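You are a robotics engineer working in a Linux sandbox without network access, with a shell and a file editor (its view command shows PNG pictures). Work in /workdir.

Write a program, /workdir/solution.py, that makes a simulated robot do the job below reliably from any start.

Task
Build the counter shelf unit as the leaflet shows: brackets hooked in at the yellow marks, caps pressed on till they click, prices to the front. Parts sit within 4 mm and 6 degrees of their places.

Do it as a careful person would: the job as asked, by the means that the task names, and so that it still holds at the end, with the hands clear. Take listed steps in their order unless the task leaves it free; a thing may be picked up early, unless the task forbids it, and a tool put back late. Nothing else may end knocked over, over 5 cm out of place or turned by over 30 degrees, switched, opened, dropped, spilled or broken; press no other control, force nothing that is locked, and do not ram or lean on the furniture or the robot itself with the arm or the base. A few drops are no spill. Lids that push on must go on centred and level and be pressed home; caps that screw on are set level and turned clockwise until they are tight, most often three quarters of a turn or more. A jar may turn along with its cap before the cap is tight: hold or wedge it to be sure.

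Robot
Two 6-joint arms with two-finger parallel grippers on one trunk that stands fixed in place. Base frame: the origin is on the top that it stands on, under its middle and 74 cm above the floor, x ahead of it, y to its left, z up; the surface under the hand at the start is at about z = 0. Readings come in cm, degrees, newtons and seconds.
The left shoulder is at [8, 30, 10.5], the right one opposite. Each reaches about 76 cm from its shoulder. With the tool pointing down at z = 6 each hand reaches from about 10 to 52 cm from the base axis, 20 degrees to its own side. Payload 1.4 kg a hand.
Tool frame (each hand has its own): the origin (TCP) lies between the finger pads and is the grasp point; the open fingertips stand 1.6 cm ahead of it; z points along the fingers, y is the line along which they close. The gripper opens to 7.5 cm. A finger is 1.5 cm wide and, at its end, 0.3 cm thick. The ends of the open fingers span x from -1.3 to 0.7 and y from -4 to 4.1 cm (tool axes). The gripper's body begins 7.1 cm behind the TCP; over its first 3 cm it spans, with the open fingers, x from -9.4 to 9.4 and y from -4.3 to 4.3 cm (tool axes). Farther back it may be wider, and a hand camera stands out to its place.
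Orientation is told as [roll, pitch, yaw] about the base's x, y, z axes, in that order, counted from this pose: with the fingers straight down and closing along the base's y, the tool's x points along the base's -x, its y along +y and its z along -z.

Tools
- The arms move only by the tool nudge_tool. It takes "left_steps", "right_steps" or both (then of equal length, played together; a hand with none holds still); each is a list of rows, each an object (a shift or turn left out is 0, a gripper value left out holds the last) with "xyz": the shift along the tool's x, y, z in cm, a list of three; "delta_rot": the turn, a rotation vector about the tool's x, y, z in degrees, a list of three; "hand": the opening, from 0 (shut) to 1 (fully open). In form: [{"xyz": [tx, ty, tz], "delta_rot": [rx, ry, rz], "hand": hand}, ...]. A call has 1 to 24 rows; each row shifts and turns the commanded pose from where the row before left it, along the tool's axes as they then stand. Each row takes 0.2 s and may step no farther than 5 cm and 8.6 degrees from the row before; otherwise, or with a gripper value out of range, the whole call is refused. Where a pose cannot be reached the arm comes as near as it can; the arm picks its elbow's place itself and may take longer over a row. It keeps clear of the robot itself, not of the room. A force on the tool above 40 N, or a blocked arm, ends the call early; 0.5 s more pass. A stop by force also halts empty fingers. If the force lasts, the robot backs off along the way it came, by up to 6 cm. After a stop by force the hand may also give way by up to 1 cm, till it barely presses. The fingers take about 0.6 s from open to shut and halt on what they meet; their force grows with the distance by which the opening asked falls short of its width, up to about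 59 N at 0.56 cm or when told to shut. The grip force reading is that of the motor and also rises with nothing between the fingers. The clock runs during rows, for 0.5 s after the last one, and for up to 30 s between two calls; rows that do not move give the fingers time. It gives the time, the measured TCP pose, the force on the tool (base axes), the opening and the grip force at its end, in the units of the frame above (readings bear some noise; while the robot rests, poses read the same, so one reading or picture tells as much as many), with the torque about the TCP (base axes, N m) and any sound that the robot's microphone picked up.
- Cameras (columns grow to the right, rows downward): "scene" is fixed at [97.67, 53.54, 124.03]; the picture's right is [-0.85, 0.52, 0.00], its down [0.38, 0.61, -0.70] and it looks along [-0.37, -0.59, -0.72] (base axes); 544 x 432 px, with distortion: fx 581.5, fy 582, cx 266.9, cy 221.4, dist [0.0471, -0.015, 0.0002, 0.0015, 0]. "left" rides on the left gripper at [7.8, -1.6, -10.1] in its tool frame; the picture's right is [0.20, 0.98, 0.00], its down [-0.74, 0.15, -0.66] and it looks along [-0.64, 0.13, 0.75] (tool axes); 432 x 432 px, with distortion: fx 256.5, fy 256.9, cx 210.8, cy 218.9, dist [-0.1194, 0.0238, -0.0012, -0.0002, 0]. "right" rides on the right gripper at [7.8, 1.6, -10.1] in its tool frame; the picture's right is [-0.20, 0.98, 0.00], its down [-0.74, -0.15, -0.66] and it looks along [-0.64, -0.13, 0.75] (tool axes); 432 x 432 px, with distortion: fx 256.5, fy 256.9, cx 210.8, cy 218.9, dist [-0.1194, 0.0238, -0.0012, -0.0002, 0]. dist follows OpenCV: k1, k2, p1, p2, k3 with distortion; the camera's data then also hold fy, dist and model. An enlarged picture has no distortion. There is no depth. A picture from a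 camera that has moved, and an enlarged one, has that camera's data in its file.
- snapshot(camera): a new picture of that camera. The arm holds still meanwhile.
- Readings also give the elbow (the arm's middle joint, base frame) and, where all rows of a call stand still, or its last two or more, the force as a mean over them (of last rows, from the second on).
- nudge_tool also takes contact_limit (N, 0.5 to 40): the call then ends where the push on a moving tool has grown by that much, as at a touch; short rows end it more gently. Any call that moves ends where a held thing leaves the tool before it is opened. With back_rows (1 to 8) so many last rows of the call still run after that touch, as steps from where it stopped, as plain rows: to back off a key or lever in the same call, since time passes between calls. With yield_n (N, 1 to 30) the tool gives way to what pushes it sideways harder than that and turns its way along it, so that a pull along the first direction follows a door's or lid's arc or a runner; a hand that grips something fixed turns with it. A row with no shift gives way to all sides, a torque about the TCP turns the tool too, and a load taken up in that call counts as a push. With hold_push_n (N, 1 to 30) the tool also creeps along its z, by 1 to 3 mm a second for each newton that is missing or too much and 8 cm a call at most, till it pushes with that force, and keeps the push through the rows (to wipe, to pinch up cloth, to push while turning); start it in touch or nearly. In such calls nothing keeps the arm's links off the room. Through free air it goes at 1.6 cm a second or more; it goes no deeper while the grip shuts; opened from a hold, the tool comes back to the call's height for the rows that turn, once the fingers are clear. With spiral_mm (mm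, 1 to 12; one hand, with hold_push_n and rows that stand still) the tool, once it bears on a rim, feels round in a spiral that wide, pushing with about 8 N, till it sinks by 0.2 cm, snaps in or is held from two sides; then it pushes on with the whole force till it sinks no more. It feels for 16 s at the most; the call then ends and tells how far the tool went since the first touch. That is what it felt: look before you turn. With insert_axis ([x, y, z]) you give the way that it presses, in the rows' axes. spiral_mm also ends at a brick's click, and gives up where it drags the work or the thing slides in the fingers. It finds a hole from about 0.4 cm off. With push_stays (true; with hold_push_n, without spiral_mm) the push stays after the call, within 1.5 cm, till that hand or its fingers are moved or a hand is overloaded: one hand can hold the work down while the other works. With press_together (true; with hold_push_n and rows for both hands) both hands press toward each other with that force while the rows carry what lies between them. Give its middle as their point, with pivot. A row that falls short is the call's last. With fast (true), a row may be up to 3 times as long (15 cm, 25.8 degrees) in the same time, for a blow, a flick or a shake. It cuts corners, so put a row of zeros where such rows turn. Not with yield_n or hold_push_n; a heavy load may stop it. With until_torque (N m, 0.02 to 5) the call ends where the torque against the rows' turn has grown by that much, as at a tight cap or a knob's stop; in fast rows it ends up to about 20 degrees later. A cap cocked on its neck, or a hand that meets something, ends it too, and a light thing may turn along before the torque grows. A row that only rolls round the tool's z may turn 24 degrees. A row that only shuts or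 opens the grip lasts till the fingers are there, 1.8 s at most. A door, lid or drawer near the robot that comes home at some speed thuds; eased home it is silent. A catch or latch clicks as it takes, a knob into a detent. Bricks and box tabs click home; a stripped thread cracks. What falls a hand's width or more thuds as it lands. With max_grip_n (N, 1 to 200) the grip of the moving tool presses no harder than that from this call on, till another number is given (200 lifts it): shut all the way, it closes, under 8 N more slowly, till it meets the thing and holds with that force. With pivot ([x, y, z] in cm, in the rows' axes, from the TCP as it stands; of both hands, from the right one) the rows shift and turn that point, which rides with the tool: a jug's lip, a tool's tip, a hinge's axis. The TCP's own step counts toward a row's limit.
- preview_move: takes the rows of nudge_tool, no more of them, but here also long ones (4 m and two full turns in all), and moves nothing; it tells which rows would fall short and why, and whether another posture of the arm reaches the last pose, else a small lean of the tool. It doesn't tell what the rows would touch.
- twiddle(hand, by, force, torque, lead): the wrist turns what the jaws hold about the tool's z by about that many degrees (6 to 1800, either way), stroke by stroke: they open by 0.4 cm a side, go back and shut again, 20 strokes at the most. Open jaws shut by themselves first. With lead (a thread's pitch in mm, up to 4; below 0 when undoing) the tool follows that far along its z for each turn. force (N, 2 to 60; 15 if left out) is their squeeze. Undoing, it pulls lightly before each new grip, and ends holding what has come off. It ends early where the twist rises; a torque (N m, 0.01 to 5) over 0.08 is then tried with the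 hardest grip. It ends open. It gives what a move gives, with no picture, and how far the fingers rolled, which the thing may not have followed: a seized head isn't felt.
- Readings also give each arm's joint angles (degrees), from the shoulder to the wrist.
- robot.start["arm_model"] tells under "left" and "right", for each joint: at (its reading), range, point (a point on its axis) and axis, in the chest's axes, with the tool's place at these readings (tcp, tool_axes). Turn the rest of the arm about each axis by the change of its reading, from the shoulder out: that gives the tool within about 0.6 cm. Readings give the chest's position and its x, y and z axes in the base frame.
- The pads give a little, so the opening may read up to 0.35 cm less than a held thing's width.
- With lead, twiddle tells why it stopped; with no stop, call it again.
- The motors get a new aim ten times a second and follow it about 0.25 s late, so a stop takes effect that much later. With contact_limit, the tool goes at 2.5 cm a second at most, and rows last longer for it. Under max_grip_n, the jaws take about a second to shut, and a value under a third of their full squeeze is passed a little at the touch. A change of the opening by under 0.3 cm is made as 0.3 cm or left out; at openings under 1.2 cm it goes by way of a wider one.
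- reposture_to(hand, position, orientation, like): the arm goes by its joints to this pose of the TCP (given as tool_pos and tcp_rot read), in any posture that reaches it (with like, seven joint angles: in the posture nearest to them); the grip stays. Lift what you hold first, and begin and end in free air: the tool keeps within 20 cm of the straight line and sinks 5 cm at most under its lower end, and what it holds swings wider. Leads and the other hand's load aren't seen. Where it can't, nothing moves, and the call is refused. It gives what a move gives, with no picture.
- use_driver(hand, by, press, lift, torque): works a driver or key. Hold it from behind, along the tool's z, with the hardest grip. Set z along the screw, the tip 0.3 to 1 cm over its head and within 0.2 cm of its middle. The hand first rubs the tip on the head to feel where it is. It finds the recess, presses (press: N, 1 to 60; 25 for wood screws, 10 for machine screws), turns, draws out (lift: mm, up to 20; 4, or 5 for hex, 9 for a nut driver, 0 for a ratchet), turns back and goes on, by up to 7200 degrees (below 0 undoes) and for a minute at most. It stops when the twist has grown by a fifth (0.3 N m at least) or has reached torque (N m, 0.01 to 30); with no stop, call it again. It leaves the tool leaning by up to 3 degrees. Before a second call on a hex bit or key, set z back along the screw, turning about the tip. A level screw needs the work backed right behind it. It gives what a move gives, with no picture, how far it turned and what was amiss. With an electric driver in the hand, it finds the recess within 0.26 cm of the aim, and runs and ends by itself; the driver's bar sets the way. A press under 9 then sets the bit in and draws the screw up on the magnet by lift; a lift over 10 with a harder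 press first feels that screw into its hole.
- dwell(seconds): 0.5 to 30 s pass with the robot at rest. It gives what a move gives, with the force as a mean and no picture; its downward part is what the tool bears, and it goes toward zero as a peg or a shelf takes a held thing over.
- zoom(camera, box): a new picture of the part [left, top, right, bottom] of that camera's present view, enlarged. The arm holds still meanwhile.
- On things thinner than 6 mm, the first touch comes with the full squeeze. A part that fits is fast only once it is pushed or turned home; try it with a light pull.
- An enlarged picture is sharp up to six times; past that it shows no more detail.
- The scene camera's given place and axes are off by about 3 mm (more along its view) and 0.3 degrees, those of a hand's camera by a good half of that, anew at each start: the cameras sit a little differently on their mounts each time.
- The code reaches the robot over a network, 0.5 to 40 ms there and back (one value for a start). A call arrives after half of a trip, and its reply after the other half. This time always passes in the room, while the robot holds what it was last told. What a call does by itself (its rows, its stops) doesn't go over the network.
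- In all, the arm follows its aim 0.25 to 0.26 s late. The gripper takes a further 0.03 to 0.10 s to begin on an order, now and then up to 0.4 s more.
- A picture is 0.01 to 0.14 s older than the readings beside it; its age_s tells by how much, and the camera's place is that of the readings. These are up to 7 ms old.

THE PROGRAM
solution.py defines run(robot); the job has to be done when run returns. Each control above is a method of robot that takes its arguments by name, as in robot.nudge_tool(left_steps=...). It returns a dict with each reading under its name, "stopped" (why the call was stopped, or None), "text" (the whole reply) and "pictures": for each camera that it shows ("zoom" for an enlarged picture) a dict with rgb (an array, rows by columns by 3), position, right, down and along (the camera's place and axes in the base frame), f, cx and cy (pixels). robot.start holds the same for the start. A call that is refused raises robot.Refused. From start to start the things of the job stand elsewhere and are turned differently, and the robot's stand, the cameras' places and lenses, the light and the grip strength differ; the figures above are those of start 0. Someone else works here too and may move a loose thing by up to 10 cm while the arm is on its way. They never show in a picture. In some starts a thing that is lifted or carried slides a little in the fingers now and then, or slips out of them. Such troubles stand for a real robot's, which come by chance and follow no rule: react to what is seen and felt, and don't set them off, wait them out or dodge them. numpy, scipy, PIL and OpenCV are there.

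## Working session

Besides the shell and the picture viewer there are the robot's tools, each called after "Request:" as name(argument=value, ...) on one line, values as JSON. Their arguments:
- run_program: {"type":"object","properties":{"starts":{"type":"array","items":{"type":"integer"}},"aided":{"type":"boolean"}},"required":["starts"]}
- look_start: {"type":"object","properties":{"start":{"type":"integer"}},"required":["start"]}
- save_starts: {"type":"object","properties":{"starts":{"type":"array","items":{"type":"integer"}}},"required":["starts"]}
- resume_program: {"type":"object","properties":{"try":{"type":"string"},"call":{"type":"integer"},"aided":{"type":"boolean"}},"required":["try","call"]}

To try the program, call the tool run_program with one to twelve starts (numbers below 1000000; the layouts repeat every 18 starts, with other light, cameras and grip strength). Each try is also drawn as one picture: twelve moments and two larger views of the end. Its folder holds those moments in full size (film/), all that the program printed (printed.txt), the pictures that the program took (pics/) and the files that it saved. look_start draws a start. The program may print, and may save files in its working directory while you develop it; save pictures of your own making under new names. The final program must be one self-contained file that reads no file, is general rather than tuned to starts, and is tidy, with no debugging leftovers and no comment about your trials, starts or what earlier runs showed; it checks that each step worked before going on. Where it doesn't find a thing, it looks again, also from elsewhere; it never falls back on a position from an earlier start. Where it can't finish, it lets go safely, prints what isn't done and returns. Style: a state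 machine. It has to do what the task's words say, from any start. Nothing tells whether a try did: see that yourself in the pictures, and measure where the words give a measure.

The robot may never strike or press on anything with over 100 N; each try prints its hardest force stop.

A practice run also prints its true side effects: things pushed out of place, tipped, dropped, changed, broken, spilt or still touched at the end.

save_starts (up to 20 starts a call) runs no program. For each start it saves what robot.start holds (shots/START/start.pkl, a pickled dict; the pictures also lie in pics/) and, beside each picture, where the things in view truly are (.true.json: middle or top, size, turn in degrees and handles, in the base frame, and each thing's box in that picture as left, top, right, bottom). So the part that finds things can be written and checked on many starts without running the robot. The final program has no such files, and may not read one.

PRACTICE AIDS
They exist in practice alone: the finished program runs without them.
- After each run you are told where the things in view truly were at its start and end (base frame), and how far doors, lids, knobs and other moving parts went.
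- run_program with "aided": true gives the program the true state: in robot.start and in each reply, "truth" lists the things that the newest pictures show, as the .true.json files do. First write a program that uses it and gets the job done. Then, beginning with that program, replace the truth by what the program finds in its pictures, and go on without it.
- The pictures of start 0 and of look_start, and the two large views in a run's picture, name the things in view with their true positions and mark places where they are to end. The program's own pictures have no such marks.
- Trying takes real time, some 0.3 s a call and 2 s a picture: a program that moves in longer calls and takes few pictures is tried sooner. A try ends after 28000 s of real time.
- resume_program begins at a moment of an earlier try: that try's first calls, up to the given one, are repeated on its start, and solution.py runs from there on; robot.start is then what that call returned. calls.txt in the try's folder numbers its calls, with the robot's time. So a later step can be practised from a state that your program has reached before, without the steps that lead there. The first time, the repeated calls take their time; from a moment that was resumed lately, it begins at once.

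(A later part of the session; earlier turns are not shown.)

```bash
cd /workdir; ls; wc -l src/*.py; cat sol; cat solution.py
```

```text
dev
lg
lr
mont.py
pics
runs
shots
sol
solution.py
src
src_v1
src_v2
src_v3
src_v4
src_v5
start0
tmp
tr
v
    90 src/00_head.py
   116 src/10_arm.py
    85 src/20_shape.py
    81 src/25_parts.py
   148 src/30_world.py
   150 src/40_vision.py
   163 src/45_search.py
   138 src/50_plan.py
   192 src/60_motion.py
   105 src/70_grasp.py
    58 src/72_pass.py
    50 src/75_site.py
   186 src/78_eyes.py
   167 src/80_hands.py
   362 src/85_job.py
  2091 total
#!/bin/bash
# usage: sol 'options' ['extra code']
cat > /workdir/solution.py <<F
import sys;sys.path.insert(0,'/workdir/dev')
from har import *
$2
def run(robot):
    sys.stdout=open('log.txt','w',1)
    go(robot,$1)
F
python -c "import runpy;runpy.run_path(\"/workdir/solution.py\")"
import sys;sys.path.insert(0,'/workdir/dev')
from har import *

def run(robot):
    sys.stdout=open('log.txt','w',1)
    go(robot,)
```

```bash
cd /workdir; cat src/85_job.py
```

```text
# ---------------------------------------------------------------- the job

SLACK = 1.0  # between the shut fingers and what they are about to shove
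RACK_SHOVES = Grasps('rack', 0, pinches([(-13.5, 1.5, 1.7)], (-20, 0, 20), range(15, 61, 5))).poses
BASE_SHOVES = Grasps('base', 0, pinches([(8.8 + SLACK, 0, 1.7)], (90, 270), range(-30, 31, 10))).poses
PRESSES = {'upright': (4, 8), 'panel': (2,), 'cap': (10, 18, 23, 28, 33), 'bracket': (3, 6), 'shelf': (2,), 'rail': (4, 8)}  # newtons
GUIDED = ('upright', 'panel')  # once entered, these slide home by their own weight
CAMERAS = ('left', 'right', 'scene')
MOST_VISITS = 9  # to one state for one part


class Job(Hands):
    """The state machine: each state does one step and gives the next state."""

    def __init__(self, robot):
        super().__init__(robot)
        self.todo, self.faults, self.visits = list(STEPS), [], collections.Counter()
        self.stage = 'survey'  # the state to go on from after trouble
        self.way_back = []  # tool poses that lead a part out of its seat
        self.spots = []  # where on its bearer a part that was let go may be
        self.sightings = {hand: [REST[hand]] for hand in SIDE}  # the postures from which the arms have been measured
        self.rack_home = self.origin = self.outlook = self.meeting = None
        for name, T in (('pole', at()), ('wall', at()), *(('mount ' + hand, flat(RECKONED[hand].foot)) for hand in SIDE)):
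            self.world.put(name, T, np.zeros(6))

    def attempt(self, state):
        self.visits[state.__name__] += 1
        if self.visits[state.__name__] > MOST_VISITS:
            return self.give_up
        try:
            return state()
        except Trouble as trouble:
            print(f'{state.__name__}: {trouble}')
            self.tried, self.failed = [], self.failed + self.tried
            return self.recover

    def lose(self, name):
        """Take a part to have fallen back to where it was picked up, if it was over that place, or else straight down."""
        world, T, self.stage = self.world, self.world.pose(name), 'pick'
        below = carry(T, shape_of(name).middle) - np.outer(np.arange(80), UP)
        gaps = [shape_of(other).distance(carry(inv(world.pose(other)), below)) for other in self.kit() if other != name]
        fall = np.argmax(np.min([below[:, 2], *gaps], 0) < 1)
        world.put(name, self.origin if norm((T - self.origin)[:2, 3]) < 3 else at(z=-fall) @ T, np.zeros(6))

    def survey(self):
        """Raise the arms, pointing at the scene's camera so that they hide least, and find the kit."""
        world = self.world
        for hand in SIDE:
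            raised = np.r_[np.clip(RECKONED[hand].posture(world.pose('scene camera'))[0], -60, 60), REST[hand][1:]]
            self.anchor(hand, world.joints[hand] + (0, -6, 0, 0, 0, 0))
            self.drive(hand, [np.r_[world.joints[hand][0], raised[1:]], raised])
        self.find_kit()
        for names in (self.kit(), ['rack'], ['base'], ['tray'], ['board']):
            self.align(self.zoom('scene', corners_of(world, names)))
        self.doubt_all(1)
        return self.calibrate

    def calibrate(self):
        """Learn each arm's errors by looking at the kit from different postures."""
        world, self.stage = self.world, 'calibrate'
        for hand, seen in self.sightings.items():
            self.rest(OTHER[hand])
            for name in ('rack', 'base', 'rack', 'tray' if hand == 'right' else 'rack') * 3:
                if len(seen) < 6:
                    options = postures_to_see(world, hand, corners_of(world, ['rack', name, name]).mean(0), (28, 50))
                    q = options[RNG.choice(cdist(options, seen).min(1).argsort()[len(options) // 2:])]
                    self.travel(hand, q)
                    if self.align(self.snapshot(hand)):
                        seen.append(q)
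                    else:
                        self.take_stock()
        self.rest(hand)
        self.take_stock()
        self.rack_home = world.pose('rack')
        return self.clear_way

    def clear_way(self):
        """Shove the rack forward, if the base cannot pass it."""
        world, self.stage = self.world, 'clear_way'
        shift, _ = way_to_site(world)
        if shift > 0:
            way = [world.pose('rack') @ at(x) for x in np.linspace(0, shift + 1.5, shift // 2 + 2)]
            hand, shove, _ = self.slider('rack', way, RACK_SHOVES, 0)
            self.reach(hand, 'rack', shove, 0)
            self.slide(hand, 'rack', way[1:])
            self.let_go(hand)
            self.rest(hand)
            self.look('rack', ['scene'])
            return self.clear_way
        return self.move_base

    def move_base(self):
        """Drag the base by its ridge to where both arms reach it."""
        world = self.world
        if norm(corners_of(world, ['base']) - carry(SITE, SHAPES['base'].bounds)).max() < 2:
            return self.back_up
        way = [world.pose('base')] + way_to_site(world)[1]
        hand, grasp, count = self.slider('base', way, GRASPS['base'].poses)
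        self.reach(hand, 'base', grasp)
        self.take_hold(hand, 'base', grasp)
        self.slide(hand, 'base', way[1:count])
        self.let_go(hand)
        self.look('base', [hand, 'scene'])
        return self.move_base

    def back_up(self):
        """Shove the base back with both hands, till the rack will have room near its old place."""
        world, self.stage = self.world, 'back_up'
        site = at(np.clip(carry(self.rack_home, SHAPES['rack'].bounds)[:, 0].min() - SHAPES['base'].high[0] + 2.5, 14.3, 19))
        if (corners_of(world, ['base']) - carry(site, SHAPES['base'].bounds))[:, 0].max() < 0.7 or self.visits['back_up'] > 3:
            self.failed.clear()
            return self.pick
        ways, drags = {}, dict.fromkeys(SIDE, 8.0)
        for hand in SIDE:
            poses = at(y=11.5 * SIDE[hand]) @ BASE_SHOVES
            room = Space(world, hand, 0, ['base'], alone=True).room(np.array([world.pose('base'), at(-4) @ site]) @ poses[:, None])
            shove = poses[np.argmax(room - SIDE[hand] * poses[:, 1, 2])]
            self.reach(hand, 'base', shove, 0)
            ways[hand] = at((site @ shove - world.pose(hand))[0, 3] - SLACK - 0.25 * (1 + self.visits['back_up'])) @ world.pose(hand)
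        for hand in list(SIDE) * 14:
            left_over = (world.pose(hand) - ways[hand])[0, 3]
            if left_over > 0.2:
                goal = at(max(left_over - 1.2, 0)) @ ways[hand]
                self.glide(hand, goal, push=force_at((goal @ PAD)[:3, 3], (-drags[hand], 0, 0)))
                drags[hand] = np.clip(drags[hand] + 2 * (world.pose(hand) - goal)[0, 3], 7, 16)
        world.put('base', at(y=world.pose('base')[1, 3]) @ site, spread(0, 2, 0.5, 0))
        for hand in SIDE:
            self.let_go(hand)
        self.look('base', [hand, 'scene'])
        return self.back_up

    def pick(self):
        """Take up whichever of the like parts is easiest to bring to the next place."""
        world, name = self.world, self.todo[0]
        self.take_stock()
        self.stage, likes = 'pick', [other for other in self.todo if kind_of(other) == kind_of(name)]
        picks = {(other, hand): cramp(room_to_pick(world, hand, other)[0]) + 0.15 * self.distrust(hand, GRASPS[kind_of(name)].poses)
                 for other in likes for hand in SIDE}
        for breadth in (50, 150, 400):
            self.outlook = Outlook(world, name, breadth)
            totals = {(other, hand): costs + self.outlook.costs[hand] for (other, hand), costs in picks.items()}
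            cost, (other, hand), k = min((costs.min(), pick, costs.argmin()) for pick, costs in totals.items())
            if cost < 1.3:
                break
        if np.isinf(cost):
            raise Trouble(f'no hand can take the {name}')
        world.swap(name, other)
        grasp = self.outlook.grasps.poses[k]
        self.rest(OTHER[hand])
        grasp = room_to_pick(world, hand, name, grasp[None])[1][0] @ grasp
        self.reach(hand, name, grasp)
        self.take_hold(hand, name, grasp)
        self.origin = world.pose(name)
        world.put(name, inv(grasp), np.zeros(6), hand)
        lifted = at(z=LIFT[kind_of(name)]) @ world.pose(hand)
        self.glide(hand, lifted, 0.15, shake=1.0)
        self.settle(hand, lifted, within=0.5)
        if norm((world.pose(hand) - lifted)[:3, 3]) > 0.8:
            raise Trouble(f'the {name} does not come free')
        return self.bring

    def bring(self):
        """See how the part sits in the hand, and whether that hand can fit it."""
        world, name = self.world, self.todo[0]
        hand = world.parent[name]
        self.look(name, [hand, 'scene'])
        hold = inv(world.value[name])[None]
        grasps, costs = self.outlook.passes(hand, hold, 200)
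        if cramp(room_to_fit(world, hand, name, hold)[0]) < costs.min():
            return self.offer
        for k in np.argsort(costs[0])[:12]:
            meeting = meeting_pose(world, name, grasps[k]) if np.isfinite(costs[0, k]) else None
            if meeting is not None:
                self.meeting = meeting, grasps[k]
                return self.hand_over
        self.set_down(hand, name, self.origin)
        return self.pick

    def hand_over(self):
        world, name, (meeting, grasp) = self.world, self.todo[0], self.meeting
        giver, taker = world.parent[name], OTHER[world.parent[name]]
        self.rest(taker)
        self.move_to(giver, meeting @ inv(world.value[name]))
        self.reach(taker, name, grasp)
        self.take_hold(taker, name, grasp)
        world.put(name, inv(grasp), np.zeros(6), taker)
        self.let_go(giver)
        return self.bring

    def offer(self):
        """Hold the part just before its place, with the other hand's camera looking on, and correct by sight."""
        world, name = self.world, self.todo[0]
        hand, mates = world.parent[name], MATES[kind_of(name)]
        self.rest(OTHER[hand])
        twist = room_to_fit(world, hand, name, inv(world.value[name])[None])[1][0]
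        world.put(name, world.value[name] @ inv(twist), np.zeros(6), hand)
        start, entered, _ = self.tool_way(name)
        self.move_to(hand, way_out(world, hand, start, 3.5, unit((start - entered)[:3, 3])))
        self.watch(OTHER[hand], around(carry(way_of(world, name)[0], mates), 0.7), self.tool_way(name))
        world.loosen('base', spread(0, 0.3, 0.06, 0))
        for bearer in STEPS.keys() & STEPS[name][0]:
            world.loosen(bearer, spread(0.15, 0.4, 0.06, 0.02))
            world.observe(bearer, way_of(world, bearer)[-1][:3, 3], 0.25 if bearer.startswith('shelf') else 0.08)
        for k in range(6):
            self.look(name, CAMERAS, around(carry(way_of(world, name)[0], mates), 4 if k else 7), 0.3 if k else 1)
            if k and norm(self.misses(name, way_of(world, name)[0])).max() < 0.12 + 0.04 * k:
                break
            if room_to_fit(world, hand, name, inv(world.value[name])[None])[0] < -0.15:
                raise Trouble(f'the {name} has shifted in the hand')
            self.settle(hand, self.tool_way(name)[0], carry(world.value[name], mates))
        return self.enter

    def enter(self):
        """Work the part into the mouth of its seat, and see that it is in."""
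        world, name = self.world, self.todo[0]
        self.way_back, self.clicked = [self.tool_way(name)[0]], False
        self.advance(name, *way_of(world, name)[:2])
        self.look(name, CAMERAS, around(carry(world.pose(name), MATES[kind_of(name)]), 4), 0.5)
        if norm(self.misses(name, way_of(world, name)[1])).max() > 0.6 and not self.clicked:
            raise Trouble(f'the {name} does not go in')
        self.way_back.append(self.tool_way(name)[1])
        return self.seat

    def seat(self):
        """Take the part to its seat and press it home, a cap till it clicks."""
        world, name = self.world, self.todo[0]
        hand, T = world.parent[name], self.tool_way(name)[-1]
        if kind_of(name) in GUIDED:
            self.stage = 'release'
        if not name.startswith('cap'):
            self.advance(name, *way_of(world, name)[1:])
        if norm((world.pose(hand) - T)[:3, 3]) < 1.5:
            for force in PRESSES[kind_of(name)]:
                if not self.clicked:
                    self.glide(hand, T, 0.02, shake=1.0, push=force_at((T @ PAD)[:3, 3], -force * UP))
            self.glide(hand, T)
        if not self.clicked and self.stage != 'release':
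            self.look(name, CAMERAS)
            if name.startswith('cap') or not sits_right(world, name, 1.5):
                raise Trouble(f'the {name} is not home')
        return self.release

    def release(self):
        world, name = self.world, self.todo[0]
        hand, bearers = world.parent[name], STEPS[name][0]
        parent = bearers[0] if len(bearers) == 1 else 'base'
        self.stage, self.way_back = 'inspect', []
        self.spots = [inv(world.pose(parent)) @ T for T in (way_of(world, name)[-1], world.pose(name))]
        world.put(name, self.spots[1], np.zeros(6), parent)
        self.let_go(hand)
        return self.inspect

    def inspect(self):
        """See whether the part sits right, now that it is let go."""
        world, name = self.world, self.todo[0]
        for spot in self.spots:
            with contextlib.suppress(Trouble):
                world.put(name, spot, spread(1, 1, 0.15, 0.2), world.parent[name])
                self.look(name, CAMERAS)
                break
        else:
            if self.visits['inspect'] > 1:
                self.lose(name)
            raise Trouble(f'the {name} is not on its seat')
        if not sits_right(world, name):
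            return self.retake
        self.todo.pop(0)
        self.visits.clear()
        self.failed.clear()
        self.stage = 'pick' if self.todo else 'return_rack'
        return getattr(self, self.stage)

    def retake(self):
        """Take hold again of a part that is not quite home."""
        world, name = self.world, self.todo[0]
        grasps, way = GRASPS[kind_of(name)], [world.pose(name), way_of(world, name)[-1]]
        rooms = {hand: grasps.room(world, hand, name, way) for hand in SIDE}
        _, hand, k = min((cost, hand, k) for hand in SIDE for k, cost in enumerate(cramp(rooms[hand][0]) + grasps.flaw))
        grasp = rooms[hand][1][k] @ grasps.poses[k]
        self.rest(OTHER[hand])
        self.reach(hand, name, grasp)
        self.take_hold(hand, name, grasp)
        world.put(name, inv(world.pose(hand)) @ world.pose(name), np.zeros(6), hand)
        self.stage, self.way_back = 'pick', list(self.tool_way(name)[:2])
        return self.seat

    def return_rack(self):
        """Slide the rack back towards its old place, as far as the base lets it."""
        world = self.world
        self.take_stock()
        start = world.pose('rack')
        spots = np.array([self.rack_home @ at(x) for x in np.arange(0, 15, 0.2)])
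        goal = spots[np.argmax([ground_gap(world.pose('base'), SHAPES['rack'], T) > 0 for T in spots])]
        if norm((start - self.rack_home)[:3, 3]) < 3 or norm((start - goal)[:3, 3]) < 0.7 or self.visits['return_rack'] > 3:
            return self.finish
        way = [between(start, goal @ at(-0.8), share) for share in np.linspace(0, 1, int(norm((start - goal)[:3, 3]) / 2) + 2)]
        hand, grasp, count = self.slider('rack', way, GRASPS['rack'].poses)
        self.reach(hand, 'rack', grasp)
        self.take_hold(hand, 'rack', grasp)
        self.slide(hand, 'rack', way[1:count])
        self.let_go(hand)
        self.look('rack', [hand, 'scene'])
        return self.return_rack

    def finish(self):
        """Draw the arms clear and look the whole unit over."""
        world, self.stage = self.world, 'finish'
        for hand in SIDE:
            self.rest(hand)
        view = self.zoom('scene', corners_of(world, STEPS))
        self.align(view)
        self.faults = [f'the {name} is no longer seen on its seat' for name in STEPS if is_missing(world, view, [name])]
        if norm((world.pose('rack') - self.rack_home)[:3, 3]) > 5:
            self.faults.append('the rack is not back in its place')

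    def recover(self):
        """After trouble: get the hands free, see what has changed, and go on from a safe state."""
        world, carrying = self.world, False
        if self.stage == 'release' or self.clicked and self.way_back:
            return self.release
        for hand in SIDE:
            self.relax(hand)
            for name in world.riders(hand):
                if not self.holds(hand, name, inv(world.value[name])):
                    if self.way_back:
                        return self.release
                    self.lose(name)
            if not world.riders(hand) and Space(world, hand, 0).gap(world.posture(hand)) < 2:
                self.let_go(hand)
            while world.riders(hand) and self.way_back:
                self.glide(hand, self.way_back.pop(), 0.1, shake=1.0)
            carrying = carrying or world.riders(hand)
        if carrying:
            return self.bring
        if self.stage != 'survey':
            for hand in SIDE:
                self.rest(hand)
            self.take_stock()
        if self.stage == 'pick' and not self.find_part(self.todo[0]):
            return self.give_up
        return getattr(self, self.stage)

    def give_up(self):
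        """Put down what is held and draw the hands clear."""
        for hand in SIDE:
            for name in self.world.riders(hand):
                with contextlib.suppress(Trouble):
                    self.set_down(hand, name, self.origin)
            with contextlib.suppress(Trouble):
                self.let_go(hand)
                self.rest(hand)


def run(robot):
    job = Job(robot)
    state = job.survey
    while state:
        state = job.attempt(state)
    faults = job.faults + [f'the {name} is not fitted' for name in job.todo]
    print('Not done: ' + '; '.join(faults) if faults else 'The shelf unit is built.')
```

```bash
cd /workdir; cat src/78_eyes.py src/45_search.py
```

```text
# ---------------------------------------------------------------- finding and measuring things

REST = {'right': np.array([-15, -20, 80, 60, 0, 0.0]), 'left': np.array([40, -20, 80, 60, 0, 0.0])}
SURROUNDINGS = ('leaflet', 'pole', 'mount', 'clutter', 'wall')
STANDING = ('rack', 'base', 'tray', 'board', 'cap 1', 'cap 2')
STANCE = {'cap': (0.45, spread(0.2, 0, 0.4, 0.15))}  # height and doubt of loose parts


def corners_of(world, names):
    return np.concatenate([carry(world.pose(name), shape_of(name).bounds) for name in names])


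def around(points, margin):
    return (np.reshape(points, (-1, 1, 3)) + box(*[(-margin, margin)] * 3)).reshape(-1, 3)


class Eyes(Rig):
    """What the cameras can tell of a thing."""

    def kit(self):
        return [name for name in self.world.things() if kind_of(name) not in SURROUNDINGS]

    def lies_loose(self, name):
        return name in STEPS and self.world.parent[name] is None

    def rest(self, hand):
        if np.abs(self.world.posture(hand) - REST[hand]).max() > 6:
            self.travel(hand, REST[hand])

    def doubt_arm(self, hand, size):
        self.world.loosen(hand + ' zeros', 0.7 * size * ZEROS_SPREAD)
        self.world.loosen(hand + ' play', 2 * size * PLAY)

    def doubt_all(self, size):
        """Doubt where the scene's camera and all that it has measured stand to the arms."""
        names = [name for name in self.world.things() if self.world.parent[name] is None and name in ['leaflet'] + self.kit()]
        self.world.loosen_together(names + ['scene camera'], size * spread(0, 0.6, 1.0, 0))

    def align(self, view):
        """Fit a view to the kit. For a hand's camera, that tells where the arm truly is."""
        hand = view.camera.split()[0]
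        doubts = (self.doubt_arm, [(hand, size) for size in (0, 0.3, 1)], 0.75) if hand in SIDE else ()
        return self.kit() and recognise(self.world, [view], self.kit(), (), *doubts)

    def look(self, name, cameras, points=None, size=1.0):
        """Measure a thing anew, with those around it. It may have slid on its seat, or slid or swung between the pads."""
        world, holder = self.world, self.world.parent[name]
        points = around(corners_of(world, [name]), 1.5) if points is None else points
        views = [self.zoom(camera, points) for camera in cameras]
        others = [other for other in self.kit() if other != name]
        for other in others:
            world.loosen(other, spread(0, 0.05, 0.015, 0) * (world.parent[other] is None))

        def doubt(own, arms=0, shoved=0, slip=np.eye(4)):
            for hand in SIDE.keys() & cameras:
                self.doubt_arm(hand, arms)
            for other in self.kit():
                world.loosen(other, shoved * spread(0, 2, 0.6, 0) * (world.parent[other] is None))
            if holder in SIDE:
                world.value[name] = slip @ world.value[name]
                world.loosen(name, own * np.array([0.5, 2, 0.5, 0.2, 0.02, 0.2]), world.pose(holder) @ PAD)
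            else:
                world.loosen(name, own * spread(0.3, 0.5, 0.15, 0.12 if self.lies_loose(name) else 0.03))

        slips = [at(*-length * unit(world.pose(holder)[2, :3] * (1, 0, 1))) for length in (1, 2, 3)]
        slips += [PAD @ turn(1, sign * swing) @ inv(PAD) for swing in range(12, 97, 12) for sign in (-1, 1)]
        rounds = [(size,), (3.5,), (size, 0.3), (size, 0, 1)], [(3, 0, 0, slip) for slip in slips if holder in SIDE]
        if not any(recognise(world, views, [name], others, doubt, guesses) for guesses in rounds):
            raise Trouble(f'the {name} is not where it was thought to be')

    def watch(self, hand, points, way, distances=(14, 36)):
        """Bring a hand's camera to where it adds most to the other cameras' sight of some points, clear of the other tool's way."""
        trial, busy = copy.deepcopy(self.world), OTHER[hand]
        options = postures_to_see(trial, hand, points.mean(0), distances, 2)
        gaps = np.full(len(options), 3.0)

        def suppose(arm, q):
            trial.joints[arm] = q - trial.give(arm, q)

        def sight(camera):
            T, lens = trial.pose(camera + ' camera'), self.lens[camera]
            rays = unit(points - T[:3, 3])
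            seen = ~trial.hidden(T[:3, 3], points) & lens.shows(lens.pixels(carry(inv(T), points)), 20)
            return seen[:, None, None] * (np.eye(3) - rays[:, :, None] * rays[:, None])

        def haze(q):
            suppose(hand, q)
            return np.trace(inv(known + 0.5 * sight('scene') + sight(hand)).sum(0))

        for T in way[::-1]:
            suppose(busy, trial.arm(busy).posture(T))
            gaps = np.minimum(gaps, Space(trial, hand).clearance(options, 3))
        known = 0.15 * np.eye(3) + 0.5 * sight(busy)
        for q in sorted(options[gaps > max(gaps.max() - 0.5, 1.2)][:100], key=haze)[:3]:
            with contextlib.suppress(Trouble):
                self.travel(hand, q)
                break

    def search(self, camera, members, middle, span):
        """Search one camera's view for the first of the members, on which the others ride, and take up the best match."""
        name, best = next(iter(members)), (0, None)
        height, doubt = STANCE.get(kind_of(name), (0, spread(0, 2, 0.5, 0)))
        wide = self.zoom(camera, middle + box((-span, span), (-span, span), (0,)))
        self.align(wide)
        options = likely_poses(self.world, wide, members, [at(z=height)], middle, span, 7)
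        for score, T in options:
            if score < max(0.35, 0.75 * options[0][0] * bool(best[1])):
                break
            close = self.zoom(camera, around(np.concatenate([carry(T @ home, shape_of(part).bounds) for part, home in members.items()]), 2))
            trial = copy.deepcopy(self.world)
            for part, home in members.items():
                trial.put(part, home, spread(0.7, 0.3, 0.05, 0.02), name)
            trial.put(name, T, doubt * (1 if self.kit() else 2.5))
            share = fit(trial, [close], members)[0]
            merit = share + score / 5 + (standing_out(trial, close, name) if name in STEPS else 0)
            apart = all(norm((trial.pose(name) - trial.pose(other))[:3, 3]) > 2 for other in self.kit() if kind_of(other) == kind_of(name))
            if apart and share > (0.6 if name == 'leaflet' else 0.7) and merit > best[0]:
                best = merit, trial
        if best[1]:
            vars(self.world).update(vars(best[1]))
        return best[1] is not None

    def find(self, members, middle, span, tries=4):
        """Search with the scene's camera and, if that fails, with the nearer hand's from several sides."""
        hand = 'left' if middle[1] > 0 else 'right'
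        for k in range(tries):
            if k:
                options = postures_to_see(self.world, hand, middle, (35, 60), floor=32)
                self.travel(hand, options[RNG.integers(len(options))])
            with self.world.without(members):
                if any(self.search(camera, members, middle, span) for camera in ['scene'] + [hand] * bool(k)):
                    return True
        return False

    def find_kit(self):
        """Find whatever is not known yet. The table beyond the rack may bear other things, so the arms keep high there."""
        world, camera = self.world, self.world.pose('scene camera')
        everywhere = camera[:3, 3] - camera[:3, 2] * camera[2, 3] / camera[2, 2], 55
        for name in (*STANDING, 'leaflet'):
            members = {name: np.eye(4), **{part: T for part, (holder, T) in HOMES.items() if holder == name}}
            region = (carry(world.pose('tray'), (5, 5, 0)), 20) if name.startswith('cap') else everywhere
            if name not in world.value and not self.find(members, *region) and name != 'leaflet':
                raise Trouble(f'the {name} cannot be found')
        world.put('clutter', at(*world.pose('rack')[:2, 3] + (0, 35)), np.zeros(6))

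    def hunt(self, name, views, span):
        """Search the views for a part that may lie any way up round its last place, and take up the best match."""
        world, last, trials = self.world, self.world.pose(name), []
        with world.without([name]):
            for score, T in fallen_poses(world, views, name, last, span):
                trial = copy.deepcopy(world)
                trial.put(name, T, spread(2, 2, 0.2, 0.2))
                trials.append((score + fit(trial, views, [name])[0], trial))
            merit, trial = max(trials, key=lambda item: item[0])
            if merit > 1.4:
                vars(world).update(vars(trial))
                world.loosen(name, spread(2, 1, 0.1, 0.1))
        return merit > 1.4

    def find_part(self, name):
        """Find a part where it last was or round that place, looking from ever farther away."""
        world, middle = self.world, shape_of(name).middle
        corners, hand = corners_of(world, [name]), 'left' if world.pose(name)[1, 3] > 0 else 'right'
        for span in (8, 11, 16, 25):
            self.watch(hand, corners, [world.pose(OTHER[hand])], (18 + span, 32 + span))
            views = [self.zoom(camera, around(corners, 0.7 * span)) for camera in ('scene', hand)]
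            with world.without([name]):
                for view in views:
                    self.align(view)
            unmoved = recognise(world, views, [name], doubt=lambda: world.loosen(name, spread(1, 1, 0.1, 0.1)), need=0.88)
            if unmoved or self.hunt(name, views, span):
                if name.startswith('rail') and any(is_turned_over(world, view, name) for view in views):
                    world.put(name, world.pose(name) @ at(*middle) @ turn(1, 180) @ at(*-middle), spread(2, 1, 0.1, 0.1))
                return True
        return False

    def take_stock(self):
        """Check that the things that stand on the table are where they were, and search round about for those that are not."""
        world = self.world
        view = self.zoom('scene', corners_of(world, self.kit()))
        for name in [name for name in self.kit() if name in STANDING and world.parent[name] is None]:
            members = {part: inv(world.pose(name)) @ world.pose(part) for part in [name] + world.riders(name)}
            if is_missing(world, view, members):
                self.find(members, world.pose(name)[:3, 3], 14, tries=1)


# ---------------------------------------------------------------- searching a picture for a thing

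def unexplained(world, view, width):
    """A mask of the view, without the arms and without the edges of known things."""
    mask = np.ones(view.rgb.shape[:2], np.float32)
    spots = [(pixel, width) for pixel in Outline(world, view, world.things(), 3).pixels]
    for hand in SIDE:
        centres, radii = world.balls(hand)
        centres = carry(inv(world.pose(view.camera)), centres)
        spots += [(view.pixels(c), view.focal[0] * r / c[2]) for c, r in zip(centres, radii) if c[2] > r + 4]
    for pixel, radius in spots:
        cv2.circle(mask, tuple(pixel.round().astype(int).tolist()), int(radius + 0.5), 0, -1)
    return mask


def edge_field(view, mask, pixels):
    """For a grid on a level plane, the edge through each cell: a complex number with twice the angle of its normal."""
    image = view.colours(pixels)
    slope = cv2.Sobel(image, cv2.CV_32F, 0, 1, scale=1 / 8) + 1j * cv2.Sobel(image, cv2.CV_32F, 1, 0, scale=1 / 8)
    square = (slope ** 2).sum(2)
    a, b, power = (cv2.GaussianBlur(v, (0, 0), 1.0) for v in (square.real, square.imag, (np.abs(slope) ** 2).sum(2)))
    free = cv2.remap(mask, *np.moveaxis(pixels.astype(np.float32), 2, 0), cv2.INTER_LINEAR)
    return (free * (a + 1j * b) / (cv2.dilate(power, None) + (3 * view.grain + 0.03 * image.mean(2)) ** 2)).astype(np.complex64)


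def level_edges(shapes, eye, spacing):
    """Points along the level edges that the eye sees of some shapes, and the edges' directions as complex numbers."""
    rows = []
    for shape, T in shapes:
        tangents = shape.tangents @ T[:3, :3].T
        keep = shape.facing(carry(inv(T), eye)) & (np.abs(tangents[:, 2]) < 0.9) & (shape.rank % int(spacing / Shape.STEP) == 0)
        rows.append(np.c_[carry(T, shape.points[keep]), carry(T, (shape.points + 0.02 * shape.outward)[keep]), tangents[keep]])
    rows = np.concatenate(rows)
    for shape, T in shapes:
        rows = rows[~shape.hides(carry(inv(T), eye), carry(inv(T), rows[:, 3:6]))]
    points, tangents = rows[:, :3], rows[:, 6:]
    run = unit(tangents - (points - eye) * tangents[:, 2:] / (points - eye)[:, 2:])
    return points, run[:, 0] + 1j * run[:, 1]


def distinct(found, name, count, apart):
    """The best of some scored poses of a thing, none of which is nearly another."""
    poses, marks = [], shape_of(name).middle if name.startswith('cap') else shape_of(name).bounds
    for score, T in sorted(found, key=lambda item: -item[0]):
        if len(poses) < count and all(np.max(norm(carry(T, marks) - carry(other, marks))) > apart for _, other in poses):
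            poses.append((score, T))
    return poses


def likely_poses(world, view, members, rests, middle, span, count=5):
    """Scores and poses for a thing, with the members that ride on it, in one of its resting poses within the span of a point."""
    name, camera = next(iter(members)), world.pose(view.camera)
    size = norm(shape_of(name).high - shape_of(name).low)
    cell = np.clip(size / 100, 0.12, 0.4)
    rim, cells = int((size + 8) / cell), int(span / cell)
    line = cell * np.arange(-cells - rim, cells + rim + 1)
    grid = box(middle[0] + line, middle[1] + line, (0,)).reshape(len(line), len(line), 3)
    mask = unexplained(world, view, 0.3 * view.focal[0] / norm(camera[:3, 3] - middle) + 1)
    places = grid[rim:rim + 2 * cells + 1:2, rim:rim + 2 * cells + 1:2]
    in_reach = (np.min([norm(places - arm.foot[:3, 3]) for arm in RECKONED.values()], 0) < 78) & (places[..., 0] > -5)
    fields, found = {}, []
    widest = 30 if name == 'leaflet' else 180  # the leaflet faces away from the wall
    for rest, yaw in itertools.product(rests, np.arange(-widest, widest, np.clip(90 / size, 2, 30))):
        T = turn(2, yaw) @ rest
        shapes = [(shape_of(part), T @ home) for part, home in members.items()]
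        points, runs = level_edges(shapes, camera[:3, 3] - (*middle[:2], 0), 4 * cell)
        ways = (np.real((runs * np.exp(-1j * np.radians(yaw))) ** 2) > -0.9).astype(int)
        scores, counts = np.zeros((2, cells + 1, cells + 1), np.complex64), np.bincount(ways, minlength=2) + 2
        for (i, j, k), run, way in zip(np.round(points / cell).astype(int) + (rim, rim, 0), runs, ways):
            if k not in fields:
                fields[k] = edge_field(view, mask, view.pixels(carry(inv(camera), grid + k * cell * UP)))
            scores[way] -= fields[k][i:i + 2 * cells + 1:2, j:j + 2 * cells + 1:2] * np.complex64(run ** -2)
        score = np.float32(scores.real.sum(0) / counts.sum() + (scores.real / counts[:, None, None]).min(0)) * in_reach
        peaks = np.argwhere((score == cv2.dilate(score, np.ones((9, 9)))) & (score > 0.7 * score.max()))
        found += [(score[tuple(peak)], at(*places[tuple(peak)]) @ T) for peak in peaks]
    return distinct(found, name, count, 2.5)


def standing_out(world, view, name):
    """How cleanly a thing's silhouette parts its own colour from that of the ground, up to 1."""
    camera = inv(world.pose(name)) @ world.pose(view.camera)
    colours = view.image[::3, ::3]
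    pixels = 3 * box(*map(range, colours.shape[:2]), (0,))[:, 1::-1]
    far = carry(camera, 500 * np.c_[(pixels - view.centre) / view.focal, np.ones(len(pixels))])
    mask = shape_of(name).hides(camera[:3, 3], far).reshape(colours.shape[:2]).astype(np.uint8)
    brush = np.ones([int(0.4 * view.focal[0] / norm(camera[:3, 3])) * 2 + 3] * 2, np.uint8)
    inner, outer = colours[mask > cv2.erode(mask, brush)], colours[mask < cv2.dilate(mask, brush)]
    if not len(inner) or not len(outer):
        return 0.0
    own, ground = np.median(colours[mask > 0], 0), np.median(outer, 0)
    return np.mean(norm(inner - own) < norm(inner - ground)) - np.mean(norm(outer - own) < norm(outer - ground))


def edge_distances(world, view, point):
    """For twelve directions, how far each pixel lies from an unexplained edge that runs that way, in cm at the point's distance."""
    scale = view.focal[0] / norm(world.pose(view.camera)[:3, 3] - point)
    image = cv2.GaussianBlur(view.image, (0, 0), 0.8)
    dx, dy = (cv2.Sobel(image, cv2.CV_32F, *order) / (view.grain + 0.003 * image) for order in ((1, 0), (0, 1)))
    edges = cv2.Canny(np.int16(dx), np.int16(dy), 10, 22, L2gradient=True) * unexplained(world, view, 0.1 * scale + 1) > 0
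    angles = np.angle(((dx + 1j * dy) ** 2).sum(2))
    masks = [edges & (np.cos(angles - k * np.pi / 6) < -0.85) for k in range(12)]
    return np.array([cv2.distanceTransform(np.uint8(~mask), cv2.DIST_L2, 3) for mask in masks]) / scale


def jostled(poses, middle, degrees, shifts):
    """The poses, turned at random about a point of theirs and shifted at random."""
    turns = Rotation.from_rotvec(degrees * RNG.normal(size=(len(poses), 3)), degrees=True).as_matrix()
    moved = np.array(poses)
    moved[:, :3, :3] = poses[:, :3, :3] @ turns
    moved[:, :3, 3] += (poses - moved)[:, :3, :3] @ middle + shifts * RNG.normal(size=(len(poses), 3))
    return moved


def fallen_poses(world, views, name, near, span, count=10):
    """Scores and poses for a part that may lie any way up, within about the span of the pose near."""
    shape = shape_of(name)
    k = RNG.choice(len(shape.points), 70, replace=False)
    maps = [edge_distances(world, view, near[:3, 3]) for view in views]
    swing = 115 / np.sqrt(norm(shape.high - shape.low) ** 2 - (shape.high - shape.low) ** 2)  # degrees that move its corners by a cm

    def score(poses, width):
        lowest = (poses[:, 2, :3] @ shape.corners.T).min(1) + poses[:, 2, 3]
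        total = -0.3 * np.abs(lowest - lowest.clip(-0.3, carry(near, shape.corners)[:, 2].min() + 4))
        for view, distances in zip(views, maps):
            seen = (inv(world.pose(view.camera)) @ poses).transpose(0, 2, 1).astype(np.float32)
            points, tangents, first, second = (np.float32(vectors[k]) @ seen[:, :3, :3]
                                               for vectors in (shape.points, shape.tangents, *shape.faces.swapaxes(0, 1)))
            points += seen[:, 3:, :3]
            first, second = ((face * points).sum(2) < 0 for face in (first, second))
            pixels = view.pixels(points)
            run = (view.pixels(points + 0.1 * tangents) - pixels) @ (1, 1j)
            x, y = np.moveaxis(pixels.round().clip(0, view.size - 1).astype(int), 2, 0)
            met = view.shows(pixels) / (1 + (distances[np.round(np.angle(run) * 12 / np.pi).astype(int) % 12, y, x] / width) ** 2)
            weights = np.where(shape.rounded[k], first != second, first | second) * np.abs(run)
            total += (weights * met).sum(1) / (weights.sum(1) + 1e-6) / len(views)
        return total

    sizes = span * RNG.uniform(0.03, 0.6, (20, 10000, 1))
    poses = [jostled(np.tile(near, (len(size), 1, 1)), shape.middle, size * swing, size * (1, 1, 0.6)) for size in sizes]
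    poses = np.concatenate([batch[np.argsort(score(batch, 0.7))[-12:]] for batch in poses])
    for width in (0.7, 0.6, 0.5, 0.4, 0.3, 0.25, 0.2, 0.15):
        poses = jostled(np.repeat(poses, 50, 0), shape.middle, 0.7 * width * swing, 0.7 * width)
        scores = score(poses, width)
        best = 50 * np.arange(len(poses) // 50) + scores.reshape(-1, 50).argmax(1)
        poses, scores = poses[best], scores[best]
    if len(shape.planes) == 1:  # a plain solid looks the same when turned over: take it to have turned least
        flips = at(*shape.middle) @ np.array([at(), turn(0, 180), turn(1, 180), turn(2, 180)]) @ at(*-shape.middle)
        poses = [max(T @ flips, key=lambda flipped: (flipped * near)[:3, :3].sum()) for T in poses]
    return distinct(zip(scores, poses), name, count, 1)


def is_turned_over(world, view, name):
    """Whether a rail shows print on what is taken for its back, or none on what is taken for its front."""
    camera = inv(world.pose(name)) @ world.pose(view.camera)
    line = box((0.47 * np.sign(camera[0, 3]),), np.arange(-10, 10, 0.1), (-1.3,))
    pixels = view.pixels(carry(inv(camera), line))
    seen = view.shows(pixels) & ~world.hidden(world.pose(view.camera)[:3, 3], carry(world.pose(name), line))
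    if seen.mean() < 0.5 or abs(unit(camera[:3, 3])[0]) < 0.4:
        return None
    shade = np.log(view.colours(pixels[None, seen])[0, :, :2].sum(1) + 20)
    return (np.percentile(np.abs(shade[3:] - shade[:-3]), 70) > 0.095) != (camera[0, 3] > 0)
```

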